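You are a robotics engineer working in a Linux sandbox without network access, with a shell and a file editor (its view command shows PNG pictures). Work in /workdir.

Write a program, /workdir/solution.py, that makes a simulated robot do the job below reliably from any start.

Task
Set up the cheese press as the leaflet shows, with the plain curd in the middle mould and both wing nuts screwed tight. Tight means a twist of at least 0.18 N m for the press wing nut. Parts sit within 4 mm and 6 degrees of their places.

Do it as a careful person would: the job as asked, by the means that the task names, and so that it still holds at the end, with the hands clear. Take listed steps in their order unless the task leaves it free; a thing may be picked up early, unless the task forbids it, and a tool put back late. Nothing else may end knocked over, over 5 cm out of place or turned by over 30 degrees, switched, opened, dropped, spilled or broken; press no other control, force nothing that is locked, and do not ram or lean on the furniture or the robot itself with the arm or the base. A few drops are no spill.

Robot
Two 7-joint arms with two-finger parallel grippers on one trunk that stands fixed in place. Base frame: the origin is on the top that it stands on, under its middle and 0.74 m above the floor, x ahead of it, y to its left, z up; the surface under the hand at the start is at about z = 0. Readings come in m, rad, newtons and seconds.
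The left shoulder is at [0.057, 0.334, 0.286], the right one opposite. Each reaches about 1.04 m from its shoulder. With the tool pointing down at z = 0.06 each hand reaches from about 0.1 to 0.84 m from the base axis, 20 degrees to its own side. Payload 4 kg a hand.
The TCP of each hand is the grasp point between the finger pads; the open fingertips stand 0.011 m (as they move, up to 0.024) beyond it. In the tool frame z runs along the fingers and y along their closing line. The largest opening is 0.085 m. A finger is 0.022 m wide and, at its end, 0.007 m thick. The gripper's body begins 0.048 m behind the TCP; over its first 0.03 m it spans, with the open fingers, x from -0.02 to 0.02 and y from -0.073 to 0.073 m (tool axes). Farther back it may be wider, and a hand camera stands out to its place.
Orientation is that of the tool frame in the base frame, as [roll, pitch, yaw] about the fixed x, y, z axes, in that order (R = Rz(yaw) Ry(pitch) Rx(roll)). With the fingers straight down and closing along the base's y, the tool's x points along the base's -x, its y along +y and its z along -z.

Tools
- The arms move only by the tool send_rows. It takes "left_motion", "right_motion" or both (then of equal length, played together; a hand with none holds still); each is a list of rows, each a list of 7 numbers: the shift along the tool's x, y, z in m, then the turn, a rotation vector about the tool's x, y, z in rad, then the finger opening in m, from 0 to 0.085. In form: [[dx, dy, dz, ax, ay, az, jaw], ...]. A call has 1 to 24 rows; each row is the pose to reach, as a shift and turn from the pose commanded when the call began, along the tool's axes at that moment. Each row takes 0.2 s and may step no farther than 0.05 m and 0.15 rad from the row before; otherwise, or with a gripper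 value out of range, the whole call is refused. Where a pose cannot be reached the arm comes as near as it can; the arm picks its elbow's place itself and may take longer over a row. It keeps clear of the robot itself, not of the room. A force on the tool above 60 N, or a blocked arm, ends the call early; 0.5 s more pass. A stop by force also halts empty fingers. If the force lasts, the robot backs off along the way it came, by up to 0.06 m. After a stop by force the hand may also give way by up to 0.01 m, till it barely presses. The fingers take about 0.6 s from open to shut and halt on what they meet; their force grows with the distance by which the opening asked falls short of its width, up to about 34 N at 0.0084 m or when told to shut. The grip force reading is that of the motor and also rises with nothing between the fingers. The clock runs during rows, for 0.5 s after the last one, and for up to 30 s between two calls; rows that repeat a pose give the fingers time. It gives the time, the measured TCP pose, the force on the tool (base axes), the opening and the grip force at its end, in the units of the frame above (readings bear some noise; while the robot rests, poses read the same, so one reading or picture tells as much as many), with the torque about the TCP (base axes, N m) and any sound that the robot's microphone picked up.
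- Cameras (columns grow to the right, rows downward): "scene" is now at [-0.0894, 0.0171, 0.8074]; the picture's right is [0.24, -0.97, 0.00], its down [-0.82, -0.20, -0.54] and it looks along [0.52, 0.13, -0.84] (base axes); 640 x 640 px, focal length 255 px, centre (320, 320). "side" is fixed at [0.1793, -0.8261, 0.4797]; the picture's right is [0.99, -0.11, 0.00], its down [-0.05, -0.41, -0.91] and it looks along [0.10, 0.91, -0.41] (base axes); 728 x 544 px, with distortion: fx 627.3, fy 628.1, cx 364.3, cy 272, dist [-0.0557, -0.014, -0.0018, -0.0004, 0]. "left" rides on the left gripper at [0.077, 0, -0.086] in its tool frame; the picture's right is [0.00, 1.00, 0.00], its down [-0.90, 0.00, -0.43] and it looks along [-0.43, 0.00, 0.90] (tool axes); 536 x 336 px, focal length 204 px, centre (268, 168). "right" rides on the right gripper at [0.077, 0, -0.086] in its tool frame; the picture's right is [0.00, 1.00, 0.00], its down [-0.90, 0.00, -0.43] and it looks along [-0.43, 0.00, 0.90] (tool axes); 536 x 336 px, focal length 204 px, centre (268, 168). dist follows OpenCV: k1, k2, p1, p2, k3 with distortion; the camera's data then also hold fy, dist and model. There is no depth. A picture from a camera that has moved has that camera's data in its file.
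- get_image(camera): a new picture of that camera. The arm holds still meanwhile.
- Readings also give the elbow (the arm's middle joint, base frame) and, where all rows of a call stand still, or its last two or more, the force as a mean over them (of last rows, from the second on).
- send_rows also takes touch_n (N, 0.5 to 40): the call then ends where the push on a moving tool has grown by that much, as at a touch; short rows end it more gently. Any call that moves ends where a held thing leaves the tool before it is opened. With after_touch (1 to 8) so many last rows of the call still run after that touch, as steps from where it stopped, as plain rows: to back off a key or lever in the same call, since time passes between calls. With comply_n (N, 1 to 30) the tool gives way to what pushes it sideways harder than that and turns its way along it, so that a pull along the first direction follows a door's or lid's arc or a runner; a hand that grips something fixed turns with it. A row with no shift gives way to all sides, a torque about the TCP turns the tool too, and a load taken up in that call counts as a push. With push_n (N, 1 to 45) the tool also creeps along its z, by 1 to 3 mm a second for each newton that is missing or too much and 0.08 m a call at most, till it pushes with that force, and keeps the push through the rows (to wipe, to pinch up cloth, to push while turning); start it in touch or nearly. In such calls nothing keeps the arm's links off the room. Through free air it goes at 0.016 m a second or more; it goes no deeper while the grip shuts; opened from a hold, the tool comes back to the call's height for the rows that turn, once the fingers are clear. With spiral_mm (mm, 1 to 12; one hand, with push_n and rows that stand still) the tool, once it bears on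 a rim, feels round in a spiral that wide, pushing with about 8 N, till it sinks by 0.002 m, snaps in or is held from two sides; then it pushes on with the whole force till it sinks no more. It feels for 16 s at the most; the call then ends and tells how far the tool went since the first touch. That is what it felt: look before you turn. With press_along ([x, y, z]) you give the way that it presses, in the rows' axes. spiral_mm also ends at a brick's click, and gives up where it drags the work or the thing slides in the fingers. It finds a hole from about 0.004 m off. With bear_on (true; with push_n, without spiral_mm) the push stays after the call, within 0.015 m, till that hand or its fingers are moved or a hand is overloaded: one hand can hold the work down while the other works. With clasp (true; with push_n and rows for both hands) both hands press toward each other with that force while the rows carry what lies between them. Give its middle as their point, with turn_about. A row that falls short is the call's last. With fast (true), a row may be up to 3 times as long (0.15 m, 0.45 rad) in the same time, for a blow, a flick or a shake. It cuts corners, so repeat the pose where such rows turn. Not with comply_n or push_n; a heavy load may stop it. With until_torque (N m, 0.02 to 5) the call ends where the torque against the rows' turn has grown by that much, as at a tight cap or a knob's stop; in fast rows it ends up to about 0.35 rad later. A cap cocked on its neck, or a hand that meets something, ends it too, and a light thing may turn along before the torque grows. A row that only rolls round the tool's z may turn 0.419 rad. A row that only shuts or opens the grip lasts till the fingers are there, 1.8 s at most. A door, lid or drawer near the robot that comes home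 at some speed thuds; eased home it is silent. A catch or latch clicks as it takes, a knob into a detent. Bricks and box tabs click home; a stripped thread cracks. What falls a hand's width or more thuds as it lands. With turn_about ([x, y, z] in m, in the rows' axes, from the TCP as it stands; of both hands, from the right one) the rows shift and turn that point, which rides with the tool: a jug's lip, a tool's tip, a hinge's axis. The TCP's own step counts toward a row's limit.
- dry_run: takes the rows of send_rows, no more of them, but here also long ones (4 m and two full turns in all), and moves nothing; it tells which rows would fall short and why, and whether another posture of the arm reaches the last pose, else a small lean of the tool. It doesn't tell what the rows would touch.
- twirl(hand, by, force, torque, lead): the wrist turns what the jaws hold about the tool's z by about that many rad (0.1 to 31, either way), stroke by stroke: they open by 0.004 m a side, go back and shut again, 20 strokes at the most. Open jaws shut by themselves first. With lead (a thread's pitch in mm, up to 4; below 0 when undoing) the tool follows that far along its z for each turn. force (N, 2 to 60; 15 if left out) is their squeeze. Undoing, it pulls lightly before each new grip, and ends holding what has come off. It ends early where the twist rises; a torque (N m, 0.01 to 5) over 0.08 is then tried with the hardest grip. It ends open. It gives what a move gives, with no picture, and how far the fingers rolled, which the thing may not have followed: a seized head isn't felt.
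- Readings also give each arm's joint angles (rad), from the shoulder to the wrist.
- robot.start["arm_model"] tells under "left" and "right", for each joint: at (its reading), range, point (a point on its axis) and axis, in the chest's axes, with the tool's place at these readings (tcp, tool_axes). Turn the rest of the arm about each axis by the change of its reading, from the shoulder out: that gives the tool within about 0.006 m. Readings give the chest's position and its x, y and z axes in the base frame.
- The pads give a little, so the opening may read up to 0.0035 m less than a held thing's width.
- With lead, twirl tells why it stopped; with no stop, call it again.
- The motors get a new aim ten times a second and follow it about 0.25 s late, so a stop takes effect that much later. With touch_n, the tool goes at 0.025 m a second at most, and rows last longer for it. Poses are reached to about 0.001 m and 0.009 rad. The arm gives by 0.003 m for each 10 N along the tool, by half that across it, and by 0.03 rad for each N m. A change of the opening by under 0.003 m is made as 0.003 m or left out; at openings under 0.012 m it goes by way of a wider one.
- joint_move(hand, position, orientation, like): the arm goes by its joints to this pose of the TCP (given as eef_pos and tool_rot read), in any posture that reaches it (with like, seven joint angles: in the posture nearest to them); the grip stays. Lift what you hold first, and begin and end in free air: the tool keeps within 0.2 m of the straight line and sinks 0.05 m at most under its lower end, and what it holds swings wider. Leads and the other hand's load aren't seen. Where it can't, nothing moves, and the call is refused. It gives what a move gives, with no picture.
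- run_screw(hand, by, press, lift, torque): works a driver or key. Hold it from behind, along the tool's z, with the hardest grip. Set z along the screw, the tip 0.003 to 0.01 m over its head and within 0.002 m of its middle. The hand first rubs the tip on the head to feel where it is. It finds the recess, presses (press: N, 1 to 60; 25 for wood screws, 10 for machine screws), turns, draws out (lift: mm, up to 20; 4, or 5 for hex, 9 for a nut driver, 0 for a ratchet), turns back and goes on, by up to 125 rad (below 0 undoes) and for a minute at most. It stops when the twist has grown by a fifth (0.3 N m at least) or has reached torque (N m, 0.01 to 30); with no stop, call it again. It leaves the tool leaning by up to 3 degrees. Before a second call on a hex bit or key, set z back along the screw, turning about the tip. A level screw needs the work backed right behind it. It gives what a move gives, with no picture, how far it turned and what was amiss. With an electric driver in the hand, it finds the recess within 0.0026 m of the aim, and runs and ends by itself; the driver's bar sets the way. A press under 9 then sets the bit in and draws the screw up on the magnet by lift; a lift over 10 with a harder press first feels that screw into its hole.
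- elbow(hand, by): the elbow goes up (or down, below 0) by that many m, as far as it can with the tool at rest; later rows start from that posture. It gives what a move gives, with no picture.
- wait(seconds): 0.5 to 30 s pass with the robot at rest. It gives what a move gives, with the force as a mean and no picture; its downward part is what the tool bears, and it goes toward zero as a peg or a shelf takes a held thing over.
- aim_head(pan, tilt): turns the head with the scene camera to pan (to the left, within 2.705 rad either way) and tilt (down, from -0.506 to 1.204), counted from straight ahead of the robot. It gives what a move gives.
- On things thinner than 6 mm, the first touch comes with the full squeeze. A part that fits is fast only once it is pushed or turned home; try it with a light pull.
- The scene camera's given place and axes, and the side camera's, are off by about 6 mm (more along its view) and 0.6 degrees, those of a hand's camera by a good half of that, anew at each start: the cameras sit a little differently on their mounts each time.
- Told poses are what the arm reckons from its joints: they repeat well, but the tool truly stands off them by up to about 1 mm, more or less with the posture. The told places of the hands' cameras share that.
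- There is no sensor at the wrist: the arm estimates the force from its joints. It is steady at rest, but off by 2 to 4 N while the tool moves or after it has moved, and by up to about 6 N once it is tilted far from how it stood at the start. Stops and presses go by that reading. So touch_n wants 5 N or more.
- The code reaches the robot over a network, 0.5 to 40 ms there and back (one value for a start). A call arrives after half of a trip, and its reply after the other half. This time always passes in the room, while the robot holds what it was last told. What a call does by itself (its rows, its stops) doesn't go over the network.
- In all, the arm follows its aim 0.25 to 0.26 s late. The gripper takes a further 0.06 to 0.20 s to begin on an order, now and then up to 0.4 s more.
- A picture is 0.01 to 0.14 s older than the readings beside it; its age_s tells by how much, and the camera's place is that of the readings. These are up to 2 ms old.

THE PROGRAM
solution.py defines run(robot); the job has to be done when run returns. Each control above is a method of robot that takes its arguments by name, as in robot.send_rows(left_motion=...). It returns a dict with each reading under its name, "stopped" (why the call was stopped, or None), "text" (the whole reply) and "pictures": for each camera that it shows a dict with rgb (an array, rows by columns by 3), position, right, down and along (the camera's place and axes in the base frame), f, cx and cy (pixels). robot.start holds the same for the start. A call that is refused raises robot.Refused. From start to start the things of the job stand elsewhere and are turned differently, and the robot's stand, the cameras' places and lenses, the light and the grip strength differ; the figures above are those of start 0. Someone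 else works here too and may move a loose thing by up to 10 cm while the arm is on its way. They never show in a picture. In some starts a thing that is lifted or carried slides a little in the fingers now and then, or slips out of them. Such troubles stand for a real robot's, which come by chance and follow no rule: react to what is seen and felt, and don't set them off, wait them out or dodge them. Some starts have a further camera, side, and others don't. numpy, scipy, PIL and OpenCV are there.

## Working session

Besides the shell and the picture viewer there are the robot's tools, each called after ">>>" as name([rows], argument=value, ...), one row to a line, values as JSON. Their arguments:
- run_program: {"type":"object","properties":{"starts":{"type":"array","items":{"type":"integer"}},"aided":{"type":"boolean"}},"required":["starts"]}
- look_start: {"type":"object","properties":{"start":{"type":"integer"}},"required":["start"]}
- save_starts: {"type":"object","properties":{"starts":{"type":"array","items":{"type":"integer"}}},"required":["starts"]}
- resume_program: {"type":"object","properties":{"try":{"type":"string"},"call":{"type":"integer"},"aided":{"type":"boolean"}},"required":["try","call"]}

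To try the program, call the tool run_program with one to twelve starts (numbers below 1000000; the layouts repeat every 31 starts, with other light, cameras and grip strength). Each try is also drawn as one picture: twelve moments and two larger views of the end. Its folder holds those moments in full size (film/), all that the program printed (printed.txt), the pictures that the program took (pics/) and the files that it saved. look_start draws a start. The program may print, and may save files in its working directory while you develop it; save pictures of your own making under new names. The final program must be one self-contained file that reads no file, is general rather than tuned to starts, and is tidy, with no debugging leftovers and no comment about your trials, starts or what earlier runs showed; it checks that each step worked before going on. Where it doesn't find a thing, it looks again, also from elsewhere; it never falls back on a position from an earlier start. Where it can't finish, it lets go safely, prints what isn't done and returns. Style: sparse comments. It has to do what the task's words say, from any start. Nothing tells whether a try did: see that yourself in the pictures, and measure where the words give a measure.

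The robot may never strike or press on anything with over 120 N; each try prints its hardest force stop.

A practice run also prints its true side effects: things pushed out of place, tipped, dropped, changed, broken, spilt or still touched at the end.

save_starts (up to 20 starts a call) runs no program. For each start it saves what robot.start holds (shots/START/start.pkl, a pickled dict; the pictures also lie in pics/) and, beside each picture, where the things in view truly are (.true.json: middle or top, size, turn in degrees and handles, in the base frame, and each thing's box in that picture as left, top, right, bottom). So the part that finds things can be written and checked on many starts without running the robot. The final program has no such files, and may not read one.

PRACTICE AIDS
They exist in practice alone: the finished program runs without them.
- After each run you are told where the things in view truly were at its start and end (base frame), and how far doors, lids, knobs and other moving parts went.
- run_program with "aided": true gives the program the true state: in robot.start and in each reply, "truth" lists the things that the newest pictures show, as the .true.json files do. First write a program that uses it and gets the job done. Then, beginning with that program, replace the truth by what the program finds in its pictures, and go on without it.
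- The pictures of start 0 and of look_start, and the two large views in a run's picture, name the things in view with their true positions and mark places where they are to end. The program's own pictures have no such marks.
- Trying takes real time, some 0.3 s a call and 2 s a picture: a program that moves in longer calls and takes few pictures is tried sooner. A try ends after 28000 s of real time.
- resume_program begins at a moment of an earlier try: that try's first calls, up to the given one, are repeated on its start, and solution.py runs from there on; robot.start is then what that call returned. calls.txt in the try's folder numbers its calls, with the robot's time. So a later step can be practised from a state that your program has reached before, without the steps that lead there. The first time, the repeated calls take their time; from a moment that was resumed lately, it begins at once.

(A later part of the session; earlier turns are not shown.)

```bash
cd /workdir && cat dev/p5_arm.py dev/p15_grip.py dev/p3_parts.py
```

```text
# ---------------------------------------------------------------- the arms

SHOULDER, UPPER_ARM, FOREARM, WRIST = np.array([0.06, 0.33, 0.2858]), 0.4208, 0.3143, 0.3095
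LIMITS = np.array([3.054, 2.2, 3.054, 2.53, 3.054, 2.04, 3.054])


def down(yaw, lean=0.0):
    """Fingers down. At yaw 0 the camera is on the robot's side; a lean brings it over the fingertips."""
    return turn(yaw * Z) @ turn(lean * Y) @ np.diag([-1.0, 1, -1])


def between(a, b, shares, laps=0):
    """Poses on the straight way from a to b, with whole extra laps about the upright."""
    q = Rotation.from_matrix(b.R @ a.R.T).as_quat()
    twist = wrap(2 * np.arctan2(q[2], q[3])) + 2 * np.pi * laps
    swing = turn_of(turn(-twist * Z) @ b.R @ a.R.T)
    return [Pose(a.p + t * (b.p - a.p), turn(t * twist * Z) @ turn(t * swing) @ a.R) for t in shares]


class Arm:
    def __init__(self, robot, name):
        self.robot, self.name, self.side = robot, name, 1 if name == 'left' else -1
        self.shoulder = SHOULDER * (1, self.side, 1)
        self.home = Pose((0.33, 0.56 * self.side, 0.34), down(80 * DEG * self.side))
        self.mount, self.white, self.jaw, self.aim = CAMERA, np.zeros(3), OPEN, Pose()
        self.held = self.grip = self.taken_at = None
        self.read(robot.start)

    def read(self, reply):
        def value(key):
            return np.array(reply[f'{self.name}_{key}'], float)
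        self.tool = Pose(value('eef_pos'), Rotation.from_euler('xyz', value('tool_rot')).as_matrix())
        self.force, self.torque, self.joints = value('force'), value('ft_torque'), value('joint angles')
        self.width, self.squeeze, self.elbow = float(value('grip_width')), float(value('finger_force')), value('elbow')
        # The arm rests within half a step of what it was told, so the aim is kept unless the reading rules it out.
        off, twist = self.aim.p - self.tool.p, turn_of(self.aim.R @ self.tool.R.T)
        known = np.linalg.norm(off) < 2.5 * MM and np.linalg.norm(twist) < DEG
        self.aim = self.tool.turned(known * twist.clip(-0.3 * DEG, 0.3 * DEG)) + known * off.clip(-0.55 * MM, 0.55 * MM)
        return reply.get('stopped')

    def posture(self, tool, swivel=0.3):
        """Joint angles for a tool pose, with the elbow up and a little outward."""
        v = tool(-WRIST * Z) - self.shoulder
        span, u = np.linalg.norm(v).clip(0.15, UPPER_ARM + FOREARM - 1e-4), unit(v)
        up = turn(-self.side * swivel * u) @ unit(Z - u[2] * u)
        along = (UPPER_ARM ** 2 - FOREARM ** 2 + span ** 2) / (2 * span * UPPER_ARM)
        upper, hinge = along * u + np.sqrt(1 - along ** 2) * up, np.cross(up, u)
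        frame = np.stack([np.cross(hinge, upper), hinge, upper], 1)
        bend = np.arccos((span ** 2 - UPPER_ARM ** 2 - FOREARM ** 2) / (2 * UPPER_ARM * FOREARM))
        wrist = (frame @ turn(bend * Y)).T @ tool.R @ np.diag([-1.0, -1, 1])
        first, last = (Rotation.from_matrix(m).as_euler('ZYZ') for m in (frame, wrist))
        return np.r_[first, bend, last] * (-self.side, 1, self.side, 1, self.side, 1, self.side)

    def ease(self, tool):
        """The least angle that a joint has left before its stop or before the arm is straight."""
        q = self.posture(tool)
        return min((LIMITS - np.abs(q) - (0, 0, 0, -0.1, 0, 0, 0.4)).min(), q[3] - 0.35, q[5] - 0.1)

    def laps(self, a, b, roll):
        """The way round from a to b that keeps the last joint, now at roll, within its range."""
        def worst(laps):
            q = np.unwrap([self.posture(p)[6] for p in between(a, b, np.linspace(0, 1, 9), laps)])
            return abs(q[-1] + 2 * np.pi * np.round((roll - q[0]) / (2 * np.pi)))
        return min((0, 1, -1), key=worst)

    def way(self, a, b, step, turn_step, laps=0, gentle=False):
        fine = between(a, b, (0, 0.1), laps)
        size = max(np.linalg.norm(b.p - a.p) / step, 10 * np.linalg.norm(turn_of(fine[1].R @ fine[0].R.T)) / turn_step)
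        if not gentle or size < 1:
            count = max(1, int(np.ceil(size)))
            return between(a, b, np.arange(1, count + 1) / count, laps)
        steps = np.r_[0.3, 0.65, np.ones(max(0, int(np.ceil(size - 1.9)))), 0.65, 0.3]
        return between(a, b, np.cumsum(steps) / steps.sum(), laps)

    def rows(self, poses, start, jaw):
        return {f'{self.name}_motion': [[*(start.inv * p).p.tolist(), *turn_of(start.R.T @ p.R).tolist(), float(jaw)] for p in poses]}

    def send(self, poses, jaw=None, **options):
        """Returns whether a touch or a twist that was asked for ended the call."""
        self.jaw = self.jaw if jaw is None else float(np.clip(jaw, 0, OPEN))
        try:
            reply = self.robot.send_rows(**self.rows(poses, self.aim, self.jaw), **options)
        except self.robot.Refused as refusal:
            raise Trouble(refusal)
        self.aim = poses[-1]
        stopped = self.read(reply)
        if stopped and 'asked' not in stopped: note('   stop', stopped[:150], self.force, self.torque)  #D
        if stopped and not (options and 'asked' in stopped):
            raise (Slip if 'left the tool' in stopped else Trouble)(stopped)
        if not stopped and (np.linalg.norm(self.tool.p - poses[-1].p) > 0.012 or np.linalg.norm(self.tool.R - poses[-1].R) > 0.1):
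            note('   short', (self.tool.p - poses[-1].p) / MM, turn_of(self.tool.R @ poses[-1].R.T) / DEG, poses[-1].p, self.joints)  #D
            raise Trouble(f'the {self.name} hand fell short')
        return bool(stopped)

    def follow(self, poses, jaw=None, **options):
        return any(self.send(poses[k:k + 22], jaw, **options) for k in range(0, len(poses), 22))

    def go(self, target, jaw=None, step=0.045, laps=0):
        self.follow(self.way(self.aim, target, step, 0.14, laps, True), jaw)

    def rise(self, height):
        self.go(self.aim + Z * height)

    def roll(self, angle, step, about=None, **options):
        """Turns clockwise, seen from above."""
        angles = np.linspace(0, angle, int(np.ceil(abs(angle) / step)) + 1)[1:]
        return self.follow([self.aim * Pose(R=turn(a * Z)) if about is None else self.aim.turned(-a * Z, about) for a in angles], **options)

    def settle(self, target, points, within):
        """Comes at the target anew from above until the points (tool frame) stand right, seen from above."""
        self.go(target)
        for k in range(14):
            if np.linalg.norm((self.tool(points) - target(points))[:, :2], axis=1).max() < within * (1 + k / 10):
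                break
            away = turn(k * 2.4 * Z) @ (2.5 * MM, 0, 2 * MM)
            self.send([target.turned(10 * away * (1, 1, (-1) ** k)) + away, target])
        note('   settle', k, (self.tool(points) - target(points)).ravel() / MM)  #D

    def feel(self, target, speed=0.02, force=7):
        """Moves until it touches something; returns whether it did."""
        return self.follow(self.way(self.aim, target, speed * 0.2, 0.03), touch_n=force)

    def blocked(self, target, speed=0.02):
        """Like feel, but the touch has to show twice, since setting off can pass for one."""
        return self.feel(target, speed) and self.feel(target, speed)

    def wriggle(self, start, depth, radius, force=12):
        """Goes down from the start in small circles, so that an edge can't stay caught on a step."""
        self.follow([start + radius * (k < 20) * turn(k * np.pi / 3 * Z)[:, 0] + -depth * k / 20 * Z for k in range(21)], touch_n=force)

    def set_jaw(self, jaw):
        self.send([self.aim], jaw)

    def grasp(self, jaw):
        try:
            self.set_jaw(jaw)
        except Slip:
            self.set_jaw(jaw)

    def grasp_softly(self, width):
        """Closes on soft food just far enough to bear it; returns whether it does."""
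        for short in (3, 3.8, 4.6, 5.4, 6.4):
            self.grasp(width - short * MM)
            if self.steady(lambda: self.squeeze, 5) > 1.1:
                return True
            self.grasp(width + 0.008)
        return False

    def reaches(self, target):
        reply = self.robot.dry_run(**self.rows(self.way(self.aim, target, 0.02, 0.2)[:24], self.aim, self.jaw))
        if reply.get(f'{self.name} hand would fall short'): note('  dry', reply['text'][:200])  #D
        return not reply.get(f'{self.name} hand would fall short')

    @property
    def wound_up(self):
        wrist = unit(self.tool(-WRIST * Z) - self.shoulder)
        outward = self.side * unit(np.cross(Z, wrist)) @ (self.elbow - self.shoulder)
        return self.joints[1] < 0 or self.joints[5] < 0 or outward < -0.08 or abs(self.joints[0]) > 2.2

    def unwind(self, tool):
        """Goes by its joints to the usual posture; only high above the work."""
        try:
            self.read(self.robot.joint_move(hand=self.name, position=tool.p.tolist(), like=self.posture(tool).tolist(),
                                            orientation=Rotation.from_matrix(tool.R).as_euler('xyz').tolist()))
        except self.robot.Refused:
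            self.go(tool, laps=self.laps(self.tool, tool, self.joints[6]))

    def steady(self, reading, count):
        values = []
        for _ in range(count):
            self.read(self.robot.wait(seconds=0.5))
            values.append(reading())
        note('     steady', np.array(values))  #D
        return np.median(values)

    def twist(self):
        """The torque that resists a clockwise turn."""
        return self.steady(lambda: self.torque[2], 3)

    def grips(self):
        return self.width > 1.5 * MM and (self.squeeze > 1 or self.steady(lambda: self.squeeze, 4) > 0.3)

    def look(self):
        self.read(self.robot.wait(seconds=0.5))
        picture = self.robot.get_image(camera=self.name)['pictures'][self.name]
        picture['n'] = count_picture()  #D
        return View(picture, self.tool, min(self.width, OPEN), self.mount, self.white)


# ---------------------------------------------------------------- the gripper (tool frame)

OPEN = 0.085
CAMERA = Pose((0.0767, 0, -0.086), turn(-0.44481 * Y) @ turn(90 * DEG * Z))


def tip(jaw):
    """How far the fingertips stand beyond the TCP."""
    return np.sqrt(0.055 ** 2 - (jaw / 2 - 0.0062) ** 2) - 0.0305


def pad(jaw, side, grow=0.0):
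    y, z = jaw / 2 / MM, tip(jaw) / MM
    return box(-11 - grow, 11 + grow, side * (y + 0.3 - grow), side * (y + 6.7 + grow), z - 37.5, z + grow)


def linkage(jaw):
    y, z = jaw / 2 / MM, tip(jaw) / MM
    bodies = [box(-19, 19, -22, 22, -70, -50)]
    for s in (1, -1):
        bodies += [Prism([(-8, s * a, b) for a, b in ((y + 6, z - 3), (y + 14, z - 15), (y + 18, z - 40), (y + 6, z - 40))], (16, 0, 0)),
                   Prism([(-20, s * a, b) for a, b in ((y + 1, z - 39), (y + 31, z - 39), (y / 3 + 59, -78), (6, -78))], (40, 0, 0))]
    return bodies


def gripper_outline(jaw):
    return [b.corners for b in linkage(jaw) + [pad(jaw, 1, 1), pad(jaw, -1, 1), box(-40, 40, -60, 60, -80, -70)]]


@functools.lru_cache(maxsize=40)
def gripper_points(jaw):
    """Points all over the hand and wrist, for keeping them clear of things."""
    bodies = linkage(jaw) + [pad(jaw, 1, 0.3), pad(jaw, -1, 0.3), box(62, 92, -14, 14, -104, -73), box(30, 75, -12, 12, -125, -88),
                             box(30, 72, -46, 46, -165, -128)]
    points = [part[0] for body in bodies for part in body.edges(5 * MM)] + [body.corners for body in bodies]
    rings = [Cylinder.ring(28) * (0.04 if z > -0.09 else 0.05) + z * Z for z in np.arange(-0.075, -0.36, -0.012)]
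    return np.vstack(points + rings)


# ---------------------------------------------------------------- the parts

ROD_X, ROD_TOP, THREAD_END, FOOT_TOP, BOSS_X = 128, 160.5, 134.5, 24, 66
BOARD_TOP = 0.008


def rod_holes(r, height):
    return [Cylinder(r, -1, height, s * ROD_X, weights=(0, 0, 2)) for s in (1, -1)]


def rod_end(side):
    return [Cylinder(4, ROD_TOP - 22, ROD_TOP - 0.7, side * ROD_X, weights=(0, 1, 1)),
            Cylinder(3.4, ROD_TOP - 0.7, ROD_TOP, side * ROD_X, weights=(0, 0, 2))]


def bar(width, height):
    return Shape([slab(290, width, 0, height, (0.3, 0.3, 1))], rod_holes(5.15, height))


def ring(outer, inner, height, weights, gap):
    return Shape([Cylinder(outer, 0, height, weights=weights)], [Cylinder(inner, -1, height, weights=(0, 0, 1))], gap)


def wing(side):
    outline = (6.5, 1), (17.2, 6.2), (18.6, 14.6), (16.1, 17.7), (11.6, 16.7), (6.5, 9.7)
    return Prism([(side * x, -1.75, z) for x, z in outline], (0, 3.5, 0), (1, 0.5, 1))


class Kind:
    """A sort of part; falls are the tilts and spins (degrees) in which it can lie when it doesn't stand."""

    def __init__(self, name, count, shape, tint, falls=()):
        self.name, self.count, self.shape, self.tint, self.falls = name, count, shape, np.array(tint), falls
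        self.height, self.long = shape.size[2], shape.size[0] > 0.1
        self.round = abs(shape.size[0] - shape.size[1]) < MM
        self.two_way = falls == ON_SIDE or name.endswith('bar')


STEEL = (0.18, 0.16, 0.3)
ON_SIDE = [(90, 0)]
CURD = Shape([Cylinder(21, 2.5, 24.4, weights=(0.5, 1, 1)), Cylinder(2, 0, 26, weights=(0, 0, 0))])
FOOT = Kind('foot', 1, Shape([slab(298.6, 98.6, 0, FOOT_TOP - 0.7, (0.3, 0.3, 1))]
                             + [Cylinder(4, FOOT_TOP, ROD_TOP, s * ROD_X, weights=(0.5, 0.3, 1)) for s in (1, -1)]),
            (0.21, 0.10, 0.1))
PAN = Kind('whey pan', 1, Shape([slab(210, 62, 0, 11, (0.3, 0.3, 1))]
                                + [box(s * 105, s * 143, -15, 15, 0, 8, (0.3, 0.3, 1)) for s in (1, -1)],
                                [slab(205, 57, 4, 11, (0.2, 0, 0.3))] + rod_holes(5, 8)), STEEL)
PLATE = Kind('draining plate', 1, Shape([slab(200, 52.5, 0, 12, (0.3, 0.3, 1))]
                                        + [Cylinder(21.5, 12, 16, s * BOSS_X, weights=(0.5, 0, 0.5)) for s in (1, 0, -1)]),
             (-0.24, 0.52, 0.06))
MOULD = Kind('mould', 3, ring(26, 22.75, 43.1, (0.5, 1, 1), 2), (0.18, 0.09, 0.54), ON_SIDE)
CHILLI = Kind('chilli curd', 1, CURD, (0.51, -0.29, 0.28), ON_SIDE)
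PLAIN = Kind('plain curd', 1, CURD, (0.26, -0.06, 0.4), ON_SIDE)
HERB = Kind('herb curd', 1, CURD, (0.12, -0.20, 0.38), ON_SIDE)
FOLLOWER = Kind('follower', 3, Shape([Cylinder(21.85, 0, 11.2, weights=(0.5, 1, 1)), Cylinder(9.75, 11.2, 31.3, weights=(0.3, 1, 1))]),
                (0.46, -0.31, 0.19), [(120, 0), (180, 0)])
WOOD_BAR = Kind('wooden bar', 1, bar(30, 14), (0.44, -0.26, 0.31))
RED_BAR = Kind('red bar', 1, bar(24, 8), (1.0, 0.14, 0.0))
SPRING = Kind('spring', 2, ring(8.05, 5.2, 24, (0.5, 1, 1), 1), STEEL, ON_SIDE)
WASHER = Kind('washer', 2, ring(12, 4.45, 2.6, (0.3, 0.3, 1), 1), (0.45, -0.69, -0.09), ON_SIDE)
NUT = Kind('wing nut', 2, Shape([Cylinder(7.2, 0, 10.7, weights=(0.5, 0.5, 1)), wing(1), wing(-1)],
                                [Cylinder(4.1, -1, 10.7, weights=(0, 0, 1))], 1), STEEL, [(90, 17), (90, -17), (128, 0)])
KINDS = [FOOT, PAN, PLATE, WOOD_BAR, RED_BAR, MOULD, CHILLI, PLAIN, HERB, FOLLOWER, WASHER, SPRING, NUT]

CURDS, SMALL_STEEL = (CHILLI, PLAIN, HERB), (SPRING, NUT)

# The width between the pads, then the ways to hold it, best first: the lean of the tool (degrees), the height of the
# fingertips over the part's underside and their distance from its middle toward the camera (mm).
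HOLDS = {PAN: (62, [(25, 1.2, 15), (15, 1.2, 24)]),
         PLATE: (52.5, [(0, 6, 0), (15, 4.5, 0), (-15, 4.5, 0)]),
         MOULD: (52, [(15, 20, 0), (0, 22, 0), (-20, 20, 0), (30, 20, 0)]),
         FOLLOWER: (20, [(15, 15, 0), (0, 16, 0), (-20, 15, 0), (30, 15, 0)]),
         SPRING: (16.5, [(20, 7, 0), (0, 10.5, 0), (-20, 7, 0), (35, 6, 0)]),
         WASHER: (24, [(0, -1.5, 0), (15, -4, 0), (-15, -4, 0), (0, 0.6, 0)]),
         NUT: (15, [(0, 1.5, 0)])}
HOLDS.update({curd: (42, [(0, 13, 0), (15, 11, 0), (-15, 11, 0), (30, 9, 0)]) for curd in CURDS})
HOLDS.update({kind: (width, [(lean, z, aside) for z in (low, 1.2) for lean, aside in ((15, 24), (30, 8), (0, 36))])
              for kind, width, low in ((WOOD_BAR, 30, -3), (RED_BAR, 24, -5))})
```

```bash
cd /workdir && ./lg 1039 "== wing" 70 175
```

```text
 937 == wing nut [128.    0.  151.5]
 937   plan left cost 2.6 lean 0 [ 0.63  2.33  0.39 -1.92] [ 0.39  1.91  0.96 -2.21]
 943   seen wing nut 0.60 moved [ 0.12 -0.    0.39] z 0.8 tilt 0.0
 943   there 0.58
 948   there 0.55
 950   grip 15.6 [ 0.33 -0.44 -0.32] F 21.8 jaw 6.0
 961   in hand 0.43 0.40 [-0.21 -0.18 -0.36  1.46] [ -6.25  -0.04   7.88 -11.73] w 15.6
 961   seat [0.19 0.14 0.01] -0.00 support [0.67 0.6  0.44]
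 962    settle 0 [ 0.12 -0.29  0.1   0.12 -0.29  0.1 ]
 963   on rod True [ 0.27 -0.54 -1.2 ]
 964   turned [-0.43 -1.94 -1.9 ] [-1.4  2.   4.3] 1.075 0.0156
 966   pulled True [0. 0. 0.] [-0.9  1.2  0.1]
 974   nut [-0.21 -0.24 -0.61] z 158.0 yaw 1 judge 0.49
 974 == wing nut [-128.     0.   151.5]
 974   shift left cost 7.9 [ 0.2  -0.07  0.03] 15 [0.38 0.21 0.04] 40
 984   seen wing nut 0.54 moved [-0.97  0.27 -3.07] z 5.9 tilt 88.7
 984   there 0.51
 984   shift left cost 12.7 [ 0.2  -0.07  0.03] 15 [ 0.41 -0.25  0.03] 60
 993   there 0.09
 993   TROUBLE the wing nut is no longer there [(0.0541, 0.0), (0.0853, 0.0)]
 997      steady [0.  0.  0.1 0. ]
1024 stock [('wing nu', 210, -67, 9, 93, 0.58)]
1024   shift left cost 8.0 [ 0.2  -0.07  0.03] 15 [0.38 0.21 0.04] 40
1031   seen wing nut 0.55 moved [-0.68  0.66 -1.42] z 7.7 tilt 90.2
1031   there 0.51
1031   shift left cost 9.6 [ 0.2  -0.07  0.03] 15 [0.38 0.21 0.04] 40
1037   there 0.52
1039    stop stopped in row 1 (left hand): the held thing left the tool; the commanded pose is now the measured one [-0.7  0.3  2.8] [-0.23  0.09  0.1 ]
1040   grip 30.4 [-0.07 -0.58  1.58] F 2.0 jaw 30.5
1041   TROUBLE the fingers missed the wing nut [(0.0533, 0.0), (0.0853, 0.1)]
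1045      steady [0.1 0.2 0.  0.1]
1046   shift right cost 11.9 [ 0.2  -0.07  0.03] 15 [ 0.44 -0.26  0.03] 60
1055   seen wing nut 0.31 moved [3.22 3.07 1.26] z 8.8 tilt 89.2
1055   there 0.30
1055   shift right cost 11.0 [ 0.2  -0.06  0.03] 15 [ 0.44 -0.26  0.03] 60
1061   there 0.24
1063    stop stopped in row 1 (right hand): the held thing left the tool; the commanded pose is now the measured one [-1.  -1.   1.6] [ 0.09 -0.2   0.16]
1064   grip 30.4 [-0.32  0.51  1.24] F 0.8 jaw 30.5
1065   TROUBLE the fingers missed the wing nut [(0.0853, 0.1), (0.0533, 0.0)]
1069      steady [0.1 0.1 0.  0.1]
1070   shift left cost 19.8 [ 0.2  -0.06  0.03] 15 [ 0.41 -0.25  0.03] 60
1081   seen wing nut 0.34 moved [ 0.66  4.59 -0.4 ] z 8.6 tilt 90.1
1081   there 0.27
1081   shift left cost 20.0 [ 0.2  -0.06  0.03] 15 [ 0.41 -0.25  0.03] 60
1087   there 0.18
1087   TROUBLE the wing nut is no longer there [(0.0533, 0.1), (0.0853, 0.0)]
1091      steady [0.  0.1 0.1 0.1]
1118 stock [('wing nu', 213, -59, 8, 86, 0.56)]
1118   shift left cost 19.6 [ 0.2  -0.06  0.03] 15 [0.38 0.21 0.04] 40
1125   seen wing nut 0.56 moved [-0.15  0.02 -0.82] z 7.1 tilt 89.6
1125   there 0.51
1125   shift right cost 51.8 [ 0.21 -0.06  0.03] 0 [ 0.39 -0.21  0.04] 40
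1133   there 0.47
1135   grip 32.8 [1.18 4.42 4.79] F 4.6 jaw 30.5
1136   TROUBLE the fingers missed the wing nut [(0.0853, 0.0), (0.0541, 0.0)]
1140      steady [0.  0.1 0.1 0.1]
1141   shift left cost 55.2 [ 0.21 -0.06  0.03] 15 [0.38 0.21 0.03] 40
1153   seen wing nut 0.52 moved [-0.47  9.44 -0.89] z 6.5 tilt 91.2
1153   there 0.49
1153   shift left cost 57.2 [ 0.21 -0.05  0.03] 15 [ 0.41 -0.25  0.03] 60
1162   there 0.20
1162   TROUBLE the wing nut is no longer there [(0.0533, 0.0), (0.0848, 0.0)]
1166      steady [0.  0.1 0.1 0.1]
1195 stock [('wing nu', 213, -50, 9, 88, 0.53)]
1195   shift left cost 19.6 [ 0.2  -0.05  0.03] 15 [ 0.42 -0.25  0.04] 40
1205   seen wing nut 0.57 moved [ 0.05  0.81 -1.9 ] z 6.9 tilt 91.5
1205   there 0.49
1205   shift left cost 56.2 [ 0.21 -0.05  0.03] 15 [ 0.42 -0.25  0.03] 40
1214   there 0.42
1216    stop stopped in row 1 (left hand): the held thing left the tool; the commanded pose is now the measured one [0.1 2.5 3.3] [-0.45 -0.04  0.02]
```

```bash
cd /workdir && ./lg 1047 "== wing" 70 175
```

```text
 891 == wing nut [128.    0.  151.5]
 891   plan left cost 1.8 lean 0 [ 0.7   2.01  0.57 -1.61] [ 0.32  2.04  0.92 -2.24]
 897   seen wing nut 0.51 moved [-0.16  0.01  0.75] z 8.0 tilt 0.0
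 897   there 0.51
 902   there 0.45
 904   grip 15.5 [0.17 0.17 0.21] F 28.8 jaw 6.0
 915   in hand 0.52 0.53 [-0.67 -0.05 -0.33  2.14] [-3.5   0.09  3.04  0.97] w 15.5
 915   seat [ 0.52 -0.04  0.19] -0.00 support [0.61 0.64 0.45]
 917    settle 1 [-0.29 -0.12  0.08 -0.29 -0.12  0.08]
 918   on rod True [-0.04 -0.41 -1.32]
 919   turned [ 0.26 -2.51 -1.92] [-2.8  0.6  4.6] 0.787 0.0155
 921   pulled True [0. 0. 0.] [-1.3  0.5 -1. ]
 929   nut [ 0.02 -0.07 -0.48] z 158.3 yaw -0 judge 0.44
 929 == wing nut [-128.     0.   151.5]
 929   shift right cost 15.7 [0.19 0.16 0.03] 35 [0.43 0.38 0.03] 54
 936   seen wing nut 0.37 moved [-0.01 -0.19  0.41] z 8.0 tilt 88.3
 936   there 0.42
 936   shift right cost 45.2 [0.2  0.15 0.03] 15 [0.43 0.38 0.03] 60
 942   there 0.39
 944   grip 31.3 [-0.22  1.14  1.78] F 0.7 jaw 30.5
 945   TROUBLE the fingers missed the wing nut [(0.0853, 0.0), (0.0533, 0.0)]
 949      steady [0.1 0.2 0.1 0. ]
 950   shift right cost 50.1 [0.2  0.15 0.03] 15 [0.42 0.35 0.04] 40
 958   seen wing nut 0.45 moved [-0.48 -2.49  0.32] z 8.5 tilt 89.5
 958   there 0.50
 958   shift right cost 11.7 [0.19 0.15 0.03] 35 [0.43 0.38 0.03] 55
 967   there 0.43
 969   grip 30.4 [-0.26  0.15  0.01] F 0.1 jaw 30.5
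 970   TROUBLE the fingers missed the wing nut [(0.0853, 0.0), (0.0533, 0.1)]
 974      steady [0.2 0.1 0.1 0.1]
 975   shift right cost 11.7 [0.19 0.15 0.03] 35 [0.42 0.34 0.04] 40
 986   seen wing nut 0.34 moved [ 1.31 -6.65 -1.33] z 7.5 tilt 91.7
 986   there 0.26
 986   shift right cost 19.7 [0.19 0.15 0.03] 35 [ 0.39 -0.11  0.04] 40
 992   there 0.27
 994   grip 30.4 [-0.17  0.66  0.01] F 0.5 jaw 30.5
 995   TROUBLE the fingers missed the wing nut [(0.0853, 0.0), (0.0536, 0.0)]
 999      steady [0.1 0.1 0.  0.1]
1000   shift right cost 31.7 [0.19 0.15 0.03] 35 [ 0.39 -0.11  0.04] 40
1007   seen wing nut 0.41 moved [-0.7  -4.07  2.  ] z 9.2 tilt 89.8
1007   there 0.38
1007   shift right cost 16.1 [0.2  0.14 0.03] 15 [ 0.39 -0.11  0.04] 40
1013   there 0.49
1015   grip 30.4 [-0.1   0.38  0.31] F 0.6 jaw 30.5
1016   TROUBLE the fingers missed the wing nut [(0.0853, 0.0), (0.0536, 0.0)]
1020      steady [0.1 0.  0.1 0.1]
1021   shift right cost 19.1 [0.19 0.14 0.03] 35 [0.39 0.38 0.03] 55
1029   seen wing nut 0.41 moved [ 1.55 -3.85 -0.9 ] z 8.0 tilt 88.3
1029   there 0.43
1029   shift right cost 20.4 [0.2  0.13 0.03] 15 [ 0.44 -0.11  0.03] 60
1035   there 0.39
1037   grip 30.4 [0.21 0.77 1.49] F 0.9 jaw 30.5
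1038   TROUBLE the fingers missed the wing nut [(0.0853, 0.0), (0.0536, 0.0)]
1042      steady [0.  0.  0.1 0. ]
1043   shift right cost 26.2 [0.2  0.13 0.03] 15 [ 0.39 -0.11  0.04] 40
1051   seen wing nut 0.42 moved [ 0.66 -4.31  0.35] z 8.8 tilt 90.8
1051   there 0.50
1051   shift right cost 26.0 [0.2  0.13 0.03] 35 [ 0.43 -0.11  0.04] 40
1058   there 0.41
1060   grip 30.4 [ 0.75 -0.57  0.71] F 0.0 jaw 30.5
1061   TROUBLE the fingers missed the wing nut [(0.0853, 0.0), (0.0533, 0.0)]
1065      steady [0. 0. 0. 0.]
1066   shift right cost 27.7 [0.2  0.13 0.03] 35 [ 0.39 -0.11  0.04] 40
1074   seen wing nut 0.47 moved [ 0.31 -4.79 -0.44] z 8.4 tilt 90.9
1074   there 0.47
1074   shift right cost 27.7 [0.2  0.12 0.03] 15 [ 0.48 -0.11  0.04] 40
1080   there 0.45
1082   grip 30.4 [0.03 1.03 1.69] F 0.8 jaw 30.5
1083   TROUBLE the fingers missed the wing nut [(0.0853, 0.0), (0.0536, 0.1)]
1087      steady [0.  0.  0.1 0. ]
```

```bash
cd /workdir && cat dev/show.py; cat dev/job0.py; ls shots/16 shots/16/pics; python - <<'E'
import json,glob
for s in (16,24,28):
    f=glob.glob(f'/workdir/shots/{s}/pics/*scene*.true.json')[0]
    d=json.load(open(f))
    L=d if isinstance(d,list) else d.get('things',d)
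    for t in L:
        if 'nut' in str(t.get('name','')) or 'spring' in str(t.get('name','')): print(s,t)
E
```

```text
# show.py start[,start] pattern [r k cols]
from dev.lib import *
import re
r,k,cols=(list(map(int,sys.argv[3:]))+[50,3,5][len(sys.argv[3:]):])
ims=[]
for st in sys.argv[1].split(','):
    d,S=snaps(st)
    for s in S:
        if re.search(sys.argv[2],'%s %d'%(s['name'],s['call'])):
            v,items=load_snap(d,s); sh,p=items[-1]
            ims.append(overlay(v,items if not os.environ.get('RAW') else [],p(sh.middle) if r else None,r,k,'%s %s %d'%(st[-5:],s['name'],s['call'])))
print(len(ims)); save(grid(ims[:40],cols))
from dev.lib import *
import gzip
_src=open('/workdir/dev/x_dev.py').read()
exec(_src[_src.index('def _mk'):_src.index('class _Spy')],globals())
_D=dict(calls=0); RESUME=None
class FakeRobot:
    start=pickle.load(open('/workdir/shots/0/start.pkl','rb'))
def load_job(path):
    job=Job(FakeRobot); restore(job,path); return job
def next_seat(job):
    kind,base,*place=STEPS[len(job.fitted)-1]; return Seat(kind,job.fitted[base],*place)
shots/16:
pics
start.pkl

shots/16/pics:
000_left.json
000_left.png
000_left.true.json
000_right.json
000_right.png
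000_right.true.json
000_scene.json
000_scene.png
000_scene.true.json
000_side.json
000_side.png
000_side.true.json
16 {'name': 'press spring', 'centre': [0.178, 0.054, 0.012], 'size': [0.017, 0.017, 0.024], 'yaw': 11.0, 'tilt': 0, 'foot_top_z': [0.0, 0.024], 'box': [299, 381, 306, 390]}
24 {'name': 'press spring', 'centre': [0.151, 0.076, 0.012], 'size': [0.017, 0.017, 0.024], 'yaw': 78.0, 'tilt': 0, 'foot_top_z': [0.0, 0.024], 'box': [307, 355, 314, 364]}
28 {'name': 'press spring', 'centre': [0.204, -0.029, 0.008], 'size': [0.017, 0.017, 0.024], 'yaw': 89.0, 'tilt': 90, 'foot_top_z': [-0.003, 0.019], 'box': [315, 361, 321, 370]}
```

```bash
cd /workdir && ./py dev/show.py 1039,1047 'see wing nut (984|1031|936|958|1125|1029)' 45 4 4 && ls pics/a.png
```

```text
12
pics/a.png
```

View /workdir/pics/a.png

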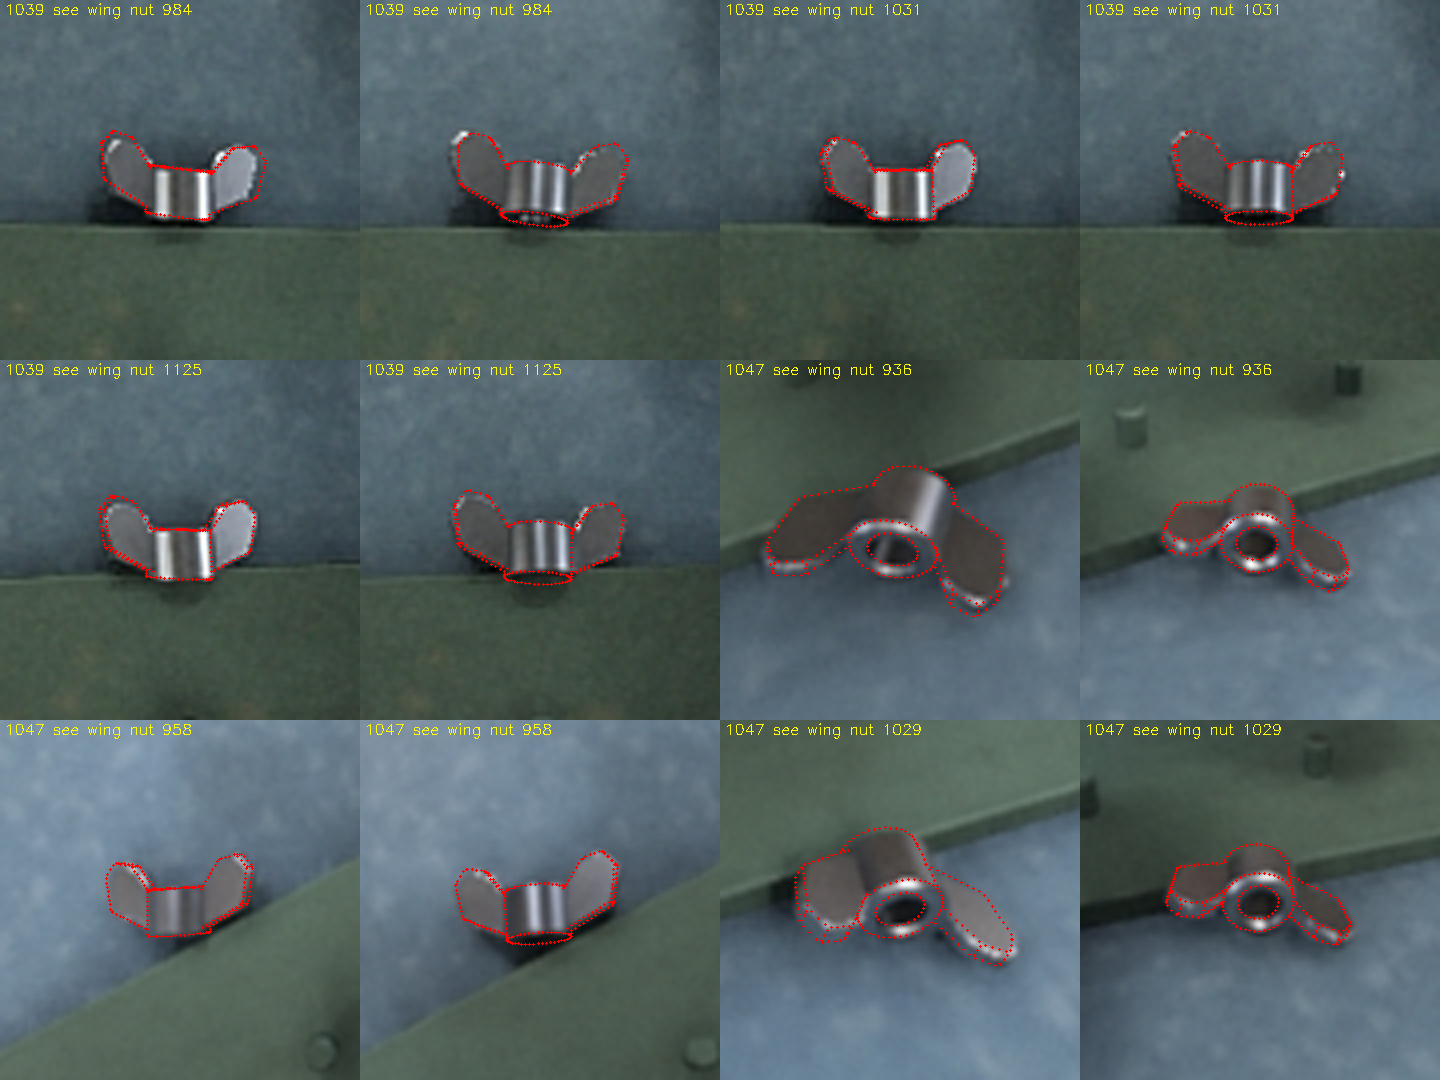

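```bash
cd /workdir && ./lg 1051 "== spring" 110 150 | grep -v steady | tail -92 | head -75
```

```text
 581 == spring [128.    0.  115.5]
 581   plan left cost 1.9 lean 20 [ 0.76  1.82  0.73 -1.4 ] [ 0.38  2.15  0.74 -1.7 ]
 588   seen wing nut 0.55 moved [ 1.81 -1.82  4.58] z 8.6 tilt 0.0
 588   there 0.54
 588   TROUBLE the spring lies otherwise than it seemed [(0.0853, 0.0), (0.0853, 0.1)]
 593   plan right cost 1.9 lean 20 [0.67 2.27 0.53 2.28] [0.8  1.27 1.28 2.06]
 600   seen spring 0.71 moved [ 0.2  -1.   -1.96] z -0.7 tilt 0.0
 600   there 0.52
 605   there 0.60
 607   grip 16.8 [-0.18  0.05  0.56] F 37.9 jaw 7.5
 618   in hand 0.46 0.49 [ 0.1  -0.04 -0.05 -1.18] [ 1.52 -0.01 -1.97 -0.74] w 16.8
 618   seat [ 1.19 -0.21 -0.49] 0.00 support [0.69 0.63 0.22]
 620    settle 1 [ 0.24  0.07 -0.05  0.24  0.07 -0.05]
 621   enter False [ 0.28  0.47 37.07] depth 45.0 release 0.0 [-0.3 -1.3 -0.9]
 625   down [ 0.08  0.57 -2.13] [ 0.5 -1.2  1.2]
 633   placed [-0.1  -1.33 -0.16] yaw 0.00 tilt 0.2 judge 0.53
 633 == spring [-128.     0.   115.5]
 633   shift left cost 11.1 [ 0.2  -0.03  0.03] 15 [0.4  0.16 0.03] 60
 640   seen spring 0.30 moved [-4.1   2.54  2.56] z -1.5 tilt 0.0
 640   there 0.26
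 640   plan right cost 2.0 lean 20 [0.74 2.03 0.64 2.18] [0.54 1.82 1.08 2.25]
 647   seen spring 0.48 moved [ 4.37 -3.06 -4.16] z 7.8 tilt 89.9
 647   there 0.45
 647   TROUBLE the spring lies otherwise than it seemed [(0.0853, 0.1), (0.0853, 0.1)]
 652   shift left cost 10.2 [ 0.21 -0.03  0.03] 15 [0.39 0.16 0.04] 40
 659   seen spring 0.38 moved [-0.26  0.8  -1.48] z 5.3 tilt 85.2
 659   there 0.38
 659   shift left cost 9.9 [ 0.21 -0.03  0.03] 15 [0.38 0.16 0.04] 40
 665   there 0.35
 667   grip 16.0 [0.11 0.47 0.12] F 33.6 jaw 7.5
 675   set down [0.38 0.15 0.02]
 675   plan right cost 2.1 lean 20 [ 0.94  1.39  1.01 -2.04] [ 0.39  2.12  0.95 -2.24]
 688   seen wing nut 0.21 moved [ -2.09 -10.43  -8.53] z 7.0 tilt 0.0
 688   there 0.20
 688   TROUBLE the wing nut is no longer there [(0.0853, 0.0), (0.0853, 0.0)]
 721 stock [('red bar', 250, 220, 22, 0, 0.88), ('washer', 255, -306, 17, 0, 0.84), ('washer', 255, -246, 17, 0, 0.81), ('wing nu', 249, -74, 17, 0, 0
 721   shift right cost 7.4 [0.38 0.14 0.04] 15 [0.42 0.24 0.04] 40
 728   seen spring 0.51 moved [ 0.93 -0.06 -0.69] z 14.4 tilt 88.6
 728   there 0.46
 728   shift right cost 7.6 [0.38 0.14 0.04] 15 [0.42 0.24 0.04] 40
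 734   there 0.44
 736   grip 15.5 [ 0.03  0.23 -0.08] F 33.2 jaw 7.5
 743   set down [0.42 0.24 0.02]
 743   plan left cost 2.1 lean 20 [0.69 2.1  0.46 1.79] [0.89 1.06 1.27 1.73]
 751   seen spring 0.26 moved [  9.14   8.62 -13.12] z -1.2 tilt 0.0
 751   there 0.22
 751   TROUBLE the spring lies otherwise than it seemed [(0.0853, 0.0), (0.0853, 0.1)]
 756   plan left cost 2.8 lean 0 [ 0.68  2.08  0.53 -1.5 ] [ 0.84  1.11  1.25 -1.46]
 762   seen spring 0.35 moved [1.9  3.83 3.3 ] z 13.5 tilt 88.8
 762   there 0.34
 762   TROUBLE the spring lies otherwise than it seemed [(0.0853, 0.0), (0.0853, 0.1)]
 767   plan right cost 1.5 lean 20 [0.67 2.24 0.55 2.29] [0.54 1.82 1.08 2.25]
 774   seen wing nut 0.57 moved [ 2.05 -0.12  3.44] z 8.2 tilt 0.0
 774   there 0.49
 774   TROUBLE the spring lies otherwise than it seemed [(0.0853, 0.1), (0.0853, 0.0)]
 779   shift left cost 6.2 [0.43 0.25 0.04] 15 [0.49 0.21 0.03] 60
 786   seen spring 0.37 moved [ 4.73  4.3  -3.62] z -1.8 tilt 0.0
 786   there 0.34
 786   plan left cost 771.8 lean 20 [ 0.86  1.67  1.02 -0.42] [ 0.89  1.06  1.27 -1.41]
 786   shift left cost 9.9 [0.44 0.26 0.03] 0 [0.38 0.25 0.04] 0
 792   seen spring 0.32 moved [-3.44 -4.52  5.67] z 2.5 tilt 0.0
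 792   there 0.28
 792   shift left cost 2.0 [0.44 0.26 0.03] 0 [0.47 0.25 0.04] 0
 798   there 0.28
 800   grip 15.5 [0.02 0.45 0.37] F 29.5 jaw 7.5
 807   set down [0.47 0.25 0.02]
 807   plan left cost 2.2 lean 20 [0.74 1.98 0.48 1.68] [0.89 1.06 1.27 1.73]
 813   seen spring 0.34 moved [ -0.34   1.71 -10.22] z 6.1 tilt 85.3
 813   there 0.27
 813   TROUBLE the spring lies otherwise than it seemed [(0.0853, 0.0), (0.0853, 0.1)]
 818   shift left cost 11.5 [0.47 0.27 0.03] 35 [0.48 0.17 0.05] 40
 825   seen spring 0.40 moved [-0.55 -4.19  6.77] z 13.3 tilt 87.8
 825   there 0.36
 825   shift left cost 6.2 [0.47 0.24 0.04] 15 [0.44 0.26 0.04] 40
 831   there 0.21
```

```bash
cd /workdir && cat dev/x_dev.py dev/x_curd.py dev/lib.py; ls runs/031_start1039/pics | sed -n '1,3p;$p'
```

```text
import pickle, time, traceback, gzip
RESUME = None
np.set_printoptions(precision=2, suppress=True, linewidth=250)
_D = dict(n=0, snaps=[], log=None, calls=0, t=0)
def note(*a):
    if _D['log'] is None: _D['log'] = open('log.txt', 'w')
    print('%4d' % _D['calls'], *a, file=_D['log'], flush=True)
def count_picture():
    _D['n'] += 1
    return _D['n'] - 1
def _shape(s):
    for k in KINDS:
        if k.shape is s: return k.name
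    return [(type(b).__name__, b.__dict__) for b in s.solids]
def snap(name, views, items):
    for v in views:
        _D['snaps'].append(dict(name=name, call=_D['calls'], n=v.picture['n'], tool=(v.tool.p, v.tool.R), cam=(v.pose.p, v.pose.R), jaw=v.jaw, white=v.white,
                                items=[(_shape(s), p.p, p.R) for s, p in items]))
def checkpoint(job, goal=None):
    th = lambda t: (t.kind.name, t.pose.p, t.pose.R, t.score)
    pp = lambda p: None if p is None else (p.p, p.R)
    room = {k: v for k, v in job.room.__dict__.items() if k in ('back', 'off_cloth', 'open', 'spots')}
    room['off_cloth'] = room['off_cloth'].astype(np.float16)
    bodies = dict(board=job.room.board.__dict__, leaflet=job.room.leaflet.__dict__, stands=[b.__dict__ for b in job.room.stands])
    d = dict(loose=[th(t) for t in job.loose], fitted=[th(t) for t in job.fitted], room=room, bodies=bodies, goal=pp(goal), turners=[a.name for a in job.turners],
             arms=[(pp(a.mount), a.white, a.jaw, job.loose.index(a.held) if a.held else None, pp(a.grip)) for a in job.arms])
    gzip.open('state%d.pkl' % _D['calls'], 'wb').write(pickle.dumps(d))
def _mk(cls, dd):
    b = object.__new__(cls); b.__dict__.update(dd); return b
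def restore(job, path=None):
    path = path or RESUME
    if not path: return False
    d = pickle.loads(gzip.open('/workdir/runs/' + path).read()); by = {k.name: k for k in KINDS}
    th = lambda t: Thing(by[t[0]], Pose(t[1], t[2]), t[3])
    job.loose, job.fitted = [th(t) for t in d['loose']], [th(t) for t in d['fitted']]
    job.foot = job.fitted[0]; job.room = _mk(Room, d['room']); job.room.off_cloth = job.room.off_cloth.astype(np.float32)
    job.room.board, job.room.leaflet = _mk(Prism, d['bodies']['board']), _mk(Prism, d['bodies']['leaflet'])
    job.room.stands = [_mk(Cylinder, b) for b in d['bodies']['stands']]
    for a, (m, w, jaw, held, grip) in zip(job.arms, d['arms']):
        a.mount, a.white, a.jaw, a.held, a.grip = Pose(*m), w, jaw, None if held is None else job.loose[held], grip and Pose(*grip)
    job.room.__dict__.setdefault('spots', [np.array([job.room.back - x, job.foot.pose.p[1] + y, BOARD_TOP]) for x in (0.065, 0.11, 0.155) for y in np.arange(-7, 8) * 0.05]); job.turners = [job.arms[n == 'right'] for n in d.get('turners', [])]
    job.goal = d['goal'] and Pose(*d['goal'])
    _D['calls'] = int(path.split('state')[1].split('.')[0])
    return True
class _Spy:
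    def __init__(s, r): s.r = r; s.start = r.start; s.Refused = r.Refused
    def __getattr__(s, k):
        def f(**kw):
            r = getattr(s.r, k)(**kw); _D['calls'] += 1
            _D['t'] = r.get('time_s', _D['t'])
            if r.get('sound') or r.get('sounds') or ' heard' in r.get('text', ''): note('   SOUND', r.get('sound') or r.get('sounds') or r['text'][r['text'].find('heard') - 30:][:140])
            return r
        return f
_run = run
def run(robot):
    try:
        _run(_Spy(robot))
    except SystemExit: pass
    except Exception:
        note(traceback.format_exc()); print(traceback.format_exc()[-300:])
    finally:
        note('end t', _D['t']); pickle.dump(_D['snaps'], open('snaps.pkl', 'wb'))

def _run(robot):
    job=Job(robot); left,arm=job.arms
    truth=robot.start['truth']
    if isinstance(truth,dict): truth=truth['things']
    curds=[t for t in truth if 'curd' in t['name']]
    for a in job.arms:
        x, y, z = a.tool.p
        a.go(Pose((min(x, 0.4), y, max(z, 0.34)), a.tool.R), OPEN)
    for a in job.arms: a.unwind(a.home)
    def trial(a,jaws):
        robot.send_rows(right_motion=[[0,0,0,0,0,0,a*MM]]*2)
        t0=_D['t']
        r=robot.send_rows(right_motion=[[0,0,0.0012*(k%2==0)*(len(jaws)>1),0,0,0,j*MM] for k,j in enumerate(jaws)]); r2=robot.wait(seconds=0.8)
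        arm.read(r2)
        return '%.1fs%s %.1f/%.1f>%.1f/%.1f'%(r['time_s']-t0,'!' if r['stopped'] else '',r['right_grip_width']/MM,r['right_finger_force'],r2['right_grip_width']/MM,r2['right_finger_force'])
    plans=[[(56,[38,39.3])]*4,[(56,[39,40.3])]*4,[(56,[37,38.3])]*4]
    for c,plan in zip(curds,plans):
        p=np.array(c['centre']); note(c['name'],p,c['tilt'])
        tool=Pose(p-Z*0.013)*grasp(PLAIN,(0,13,0),-90*DEG if c is not curds[1] else -120*DEG)
        up=tool+Z*0.08
        arm.go(up+Z*0.05,0.056,laps=arm.laps(arm.aim,up,arm.joints[6])); arm.go(tool+Z*0.03); arm.feel(tool)
        for a,j in plan: note(a,j,' | '.join(trial(a,j) for _ in range(8)))
        arm.set_jaw(0.056); arm.go(up); arm.look()
import sys,glob,os,pickle,time; sys.path.insert(0,'/workdir')
for f in sorted(glob.glob('/workdir/dev/p[0-9]*.py'),key=lambda f:float('0.'+os.path.basename(f)[1:].split('_')[0])):
    exec(compile(open(f).read(),f,'exec'),globals())
from dev.v import up,grid,save,shots
np.set_printoptions(precision=2,suppress=True,linewidth=200)
def told(s):
    R=np.stack([s['right'],s['down'],s['along']],1); U,_,V=np.linalg.svd(R); return Pose(s['position'],U@V)
def toolof(s):
    h=s['hand']; return Pose(s['state'][h+'_eef_pos'],Rotation.from_euler('xyz',s['state'][h+'_tool_rot']).as_matrix())
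def overlay(v,items,centre=None,r=50,k=3,label='',mask=False):
    im=v.rgb[...,::-1].astype(np.uint8)
    if mask: im[v.free==0]=im[v.free==0]//2+np.array([60,0,60],np.uint8)
    if centre is None: o=np.zeros(2)
    else:
        c=np.clip(np.round(v.project(np.array(centre))).astype(int),-100,600); o=c-r
        im=np.pad(im,((400,400),(400,400),(0,0)))[o[1]+400:o[1]+400+2*r,o[0]+400:o[0]+400+2*r]
    im=up(im,k)
    for sh,p in items:
        _,uv,_,_=v.edges(sh,v.pose.inv*p,(),not mask)
        for u in (uv-o+0.5)*k-0.5: cv2.circle(im,tuple(np.round(u).astype(int)),1 if k>2 else 0,(0,0,255) if k>2 else (0,255,255),-1)
    im=np.ascontiguousarray(im[::-1,::-1])
    cv2.putText(im,label,(4,14),0,0.5,(0,255,255),1)
    return im

def survey_views(st):
    out={}
    for h in ('left','right'):
        out[h]=[View(s,toolof(s),0.085,CAMERA) for s in shots('005_start%d'%st) if s['hand']==h and s['name'][:3]=='sur']
        w=board_white(out[h])
        for v in out[h]: v.set_white(w)
    return out
def topmap(V,things=(),k=1):
    im=np.stack([chart(V,[v.rgb[...,c] for v in V],0.02) for c in (2,1,0)],2).astype(np.uint8)
    im=up(im[::-1,::-1],k)
    px=lambda p:((np.array(CELLS)-0.5-(p[...,1::-1]-CORNER[::-1])/CELL)*k-0.5)
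    for t in things:
        p,_,_=t.shape.edges(t.pose.inv(t.middle+Z))
        for u in px(t.pose(p))[::2]: cv2.circle(im,tuple(u.round().astype(int)),0,(0,255,255),-1)
        cv2.putText(im,'%s %.2f'%(t.kind.name[:3],t.score),tuple((px(t.middle)+(-20,-12*k)).astype(int)),0,0.35,(255,255,255),1)
    return im
def note(*a): pass
def snap(*a): pass
def rundir(st): return sorted(glob.glob('/workdir/runs/*_start%s'%st))[-1] if '_' not in str(st) else '/workdir/runs/'+st
def hand_pics(d): return [f for f in sorted(glob.glob(d+'/pics/*.png'),key=lambda f:int(os.path.basename(f).split('_')[0])) if not os.path.basename(f).startswith('000_')]
def _body(name,dd):
    b=object.__new__(globals()[name]); b.__dict__.update(dd); return b
def load_snap(d,s):
    P=hand_pics(d); im=cv2.imread(P[s['n']+('resumed' in open(d+'/calls.txt').read()[:300] or int(os.path.basename(P[0]).split('_')[0])>60)])[...,::-1]; tool=Pose(*s['tool'])
    v=View(dict(rgb=im,f=203.8,cx=268,cy=168,n=s['n']),tool,s['jaw'],tool.inv*Pose(*s['cam']),s['white'])
    byname={k.name:k.shape for k in KINDS}
    return v,[(byname[n] if isinstance(n,str) else Shape([_body(*b) for b in n],gap=1),Pose(p,R)) for n,p,R in s['items']]
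def snaps(st): d=rundir(st); return d,pickle.load(open(d+'/snaps.pkl','rb'))
000_left.json
000_left.png
000_right.json
999_left.png
```

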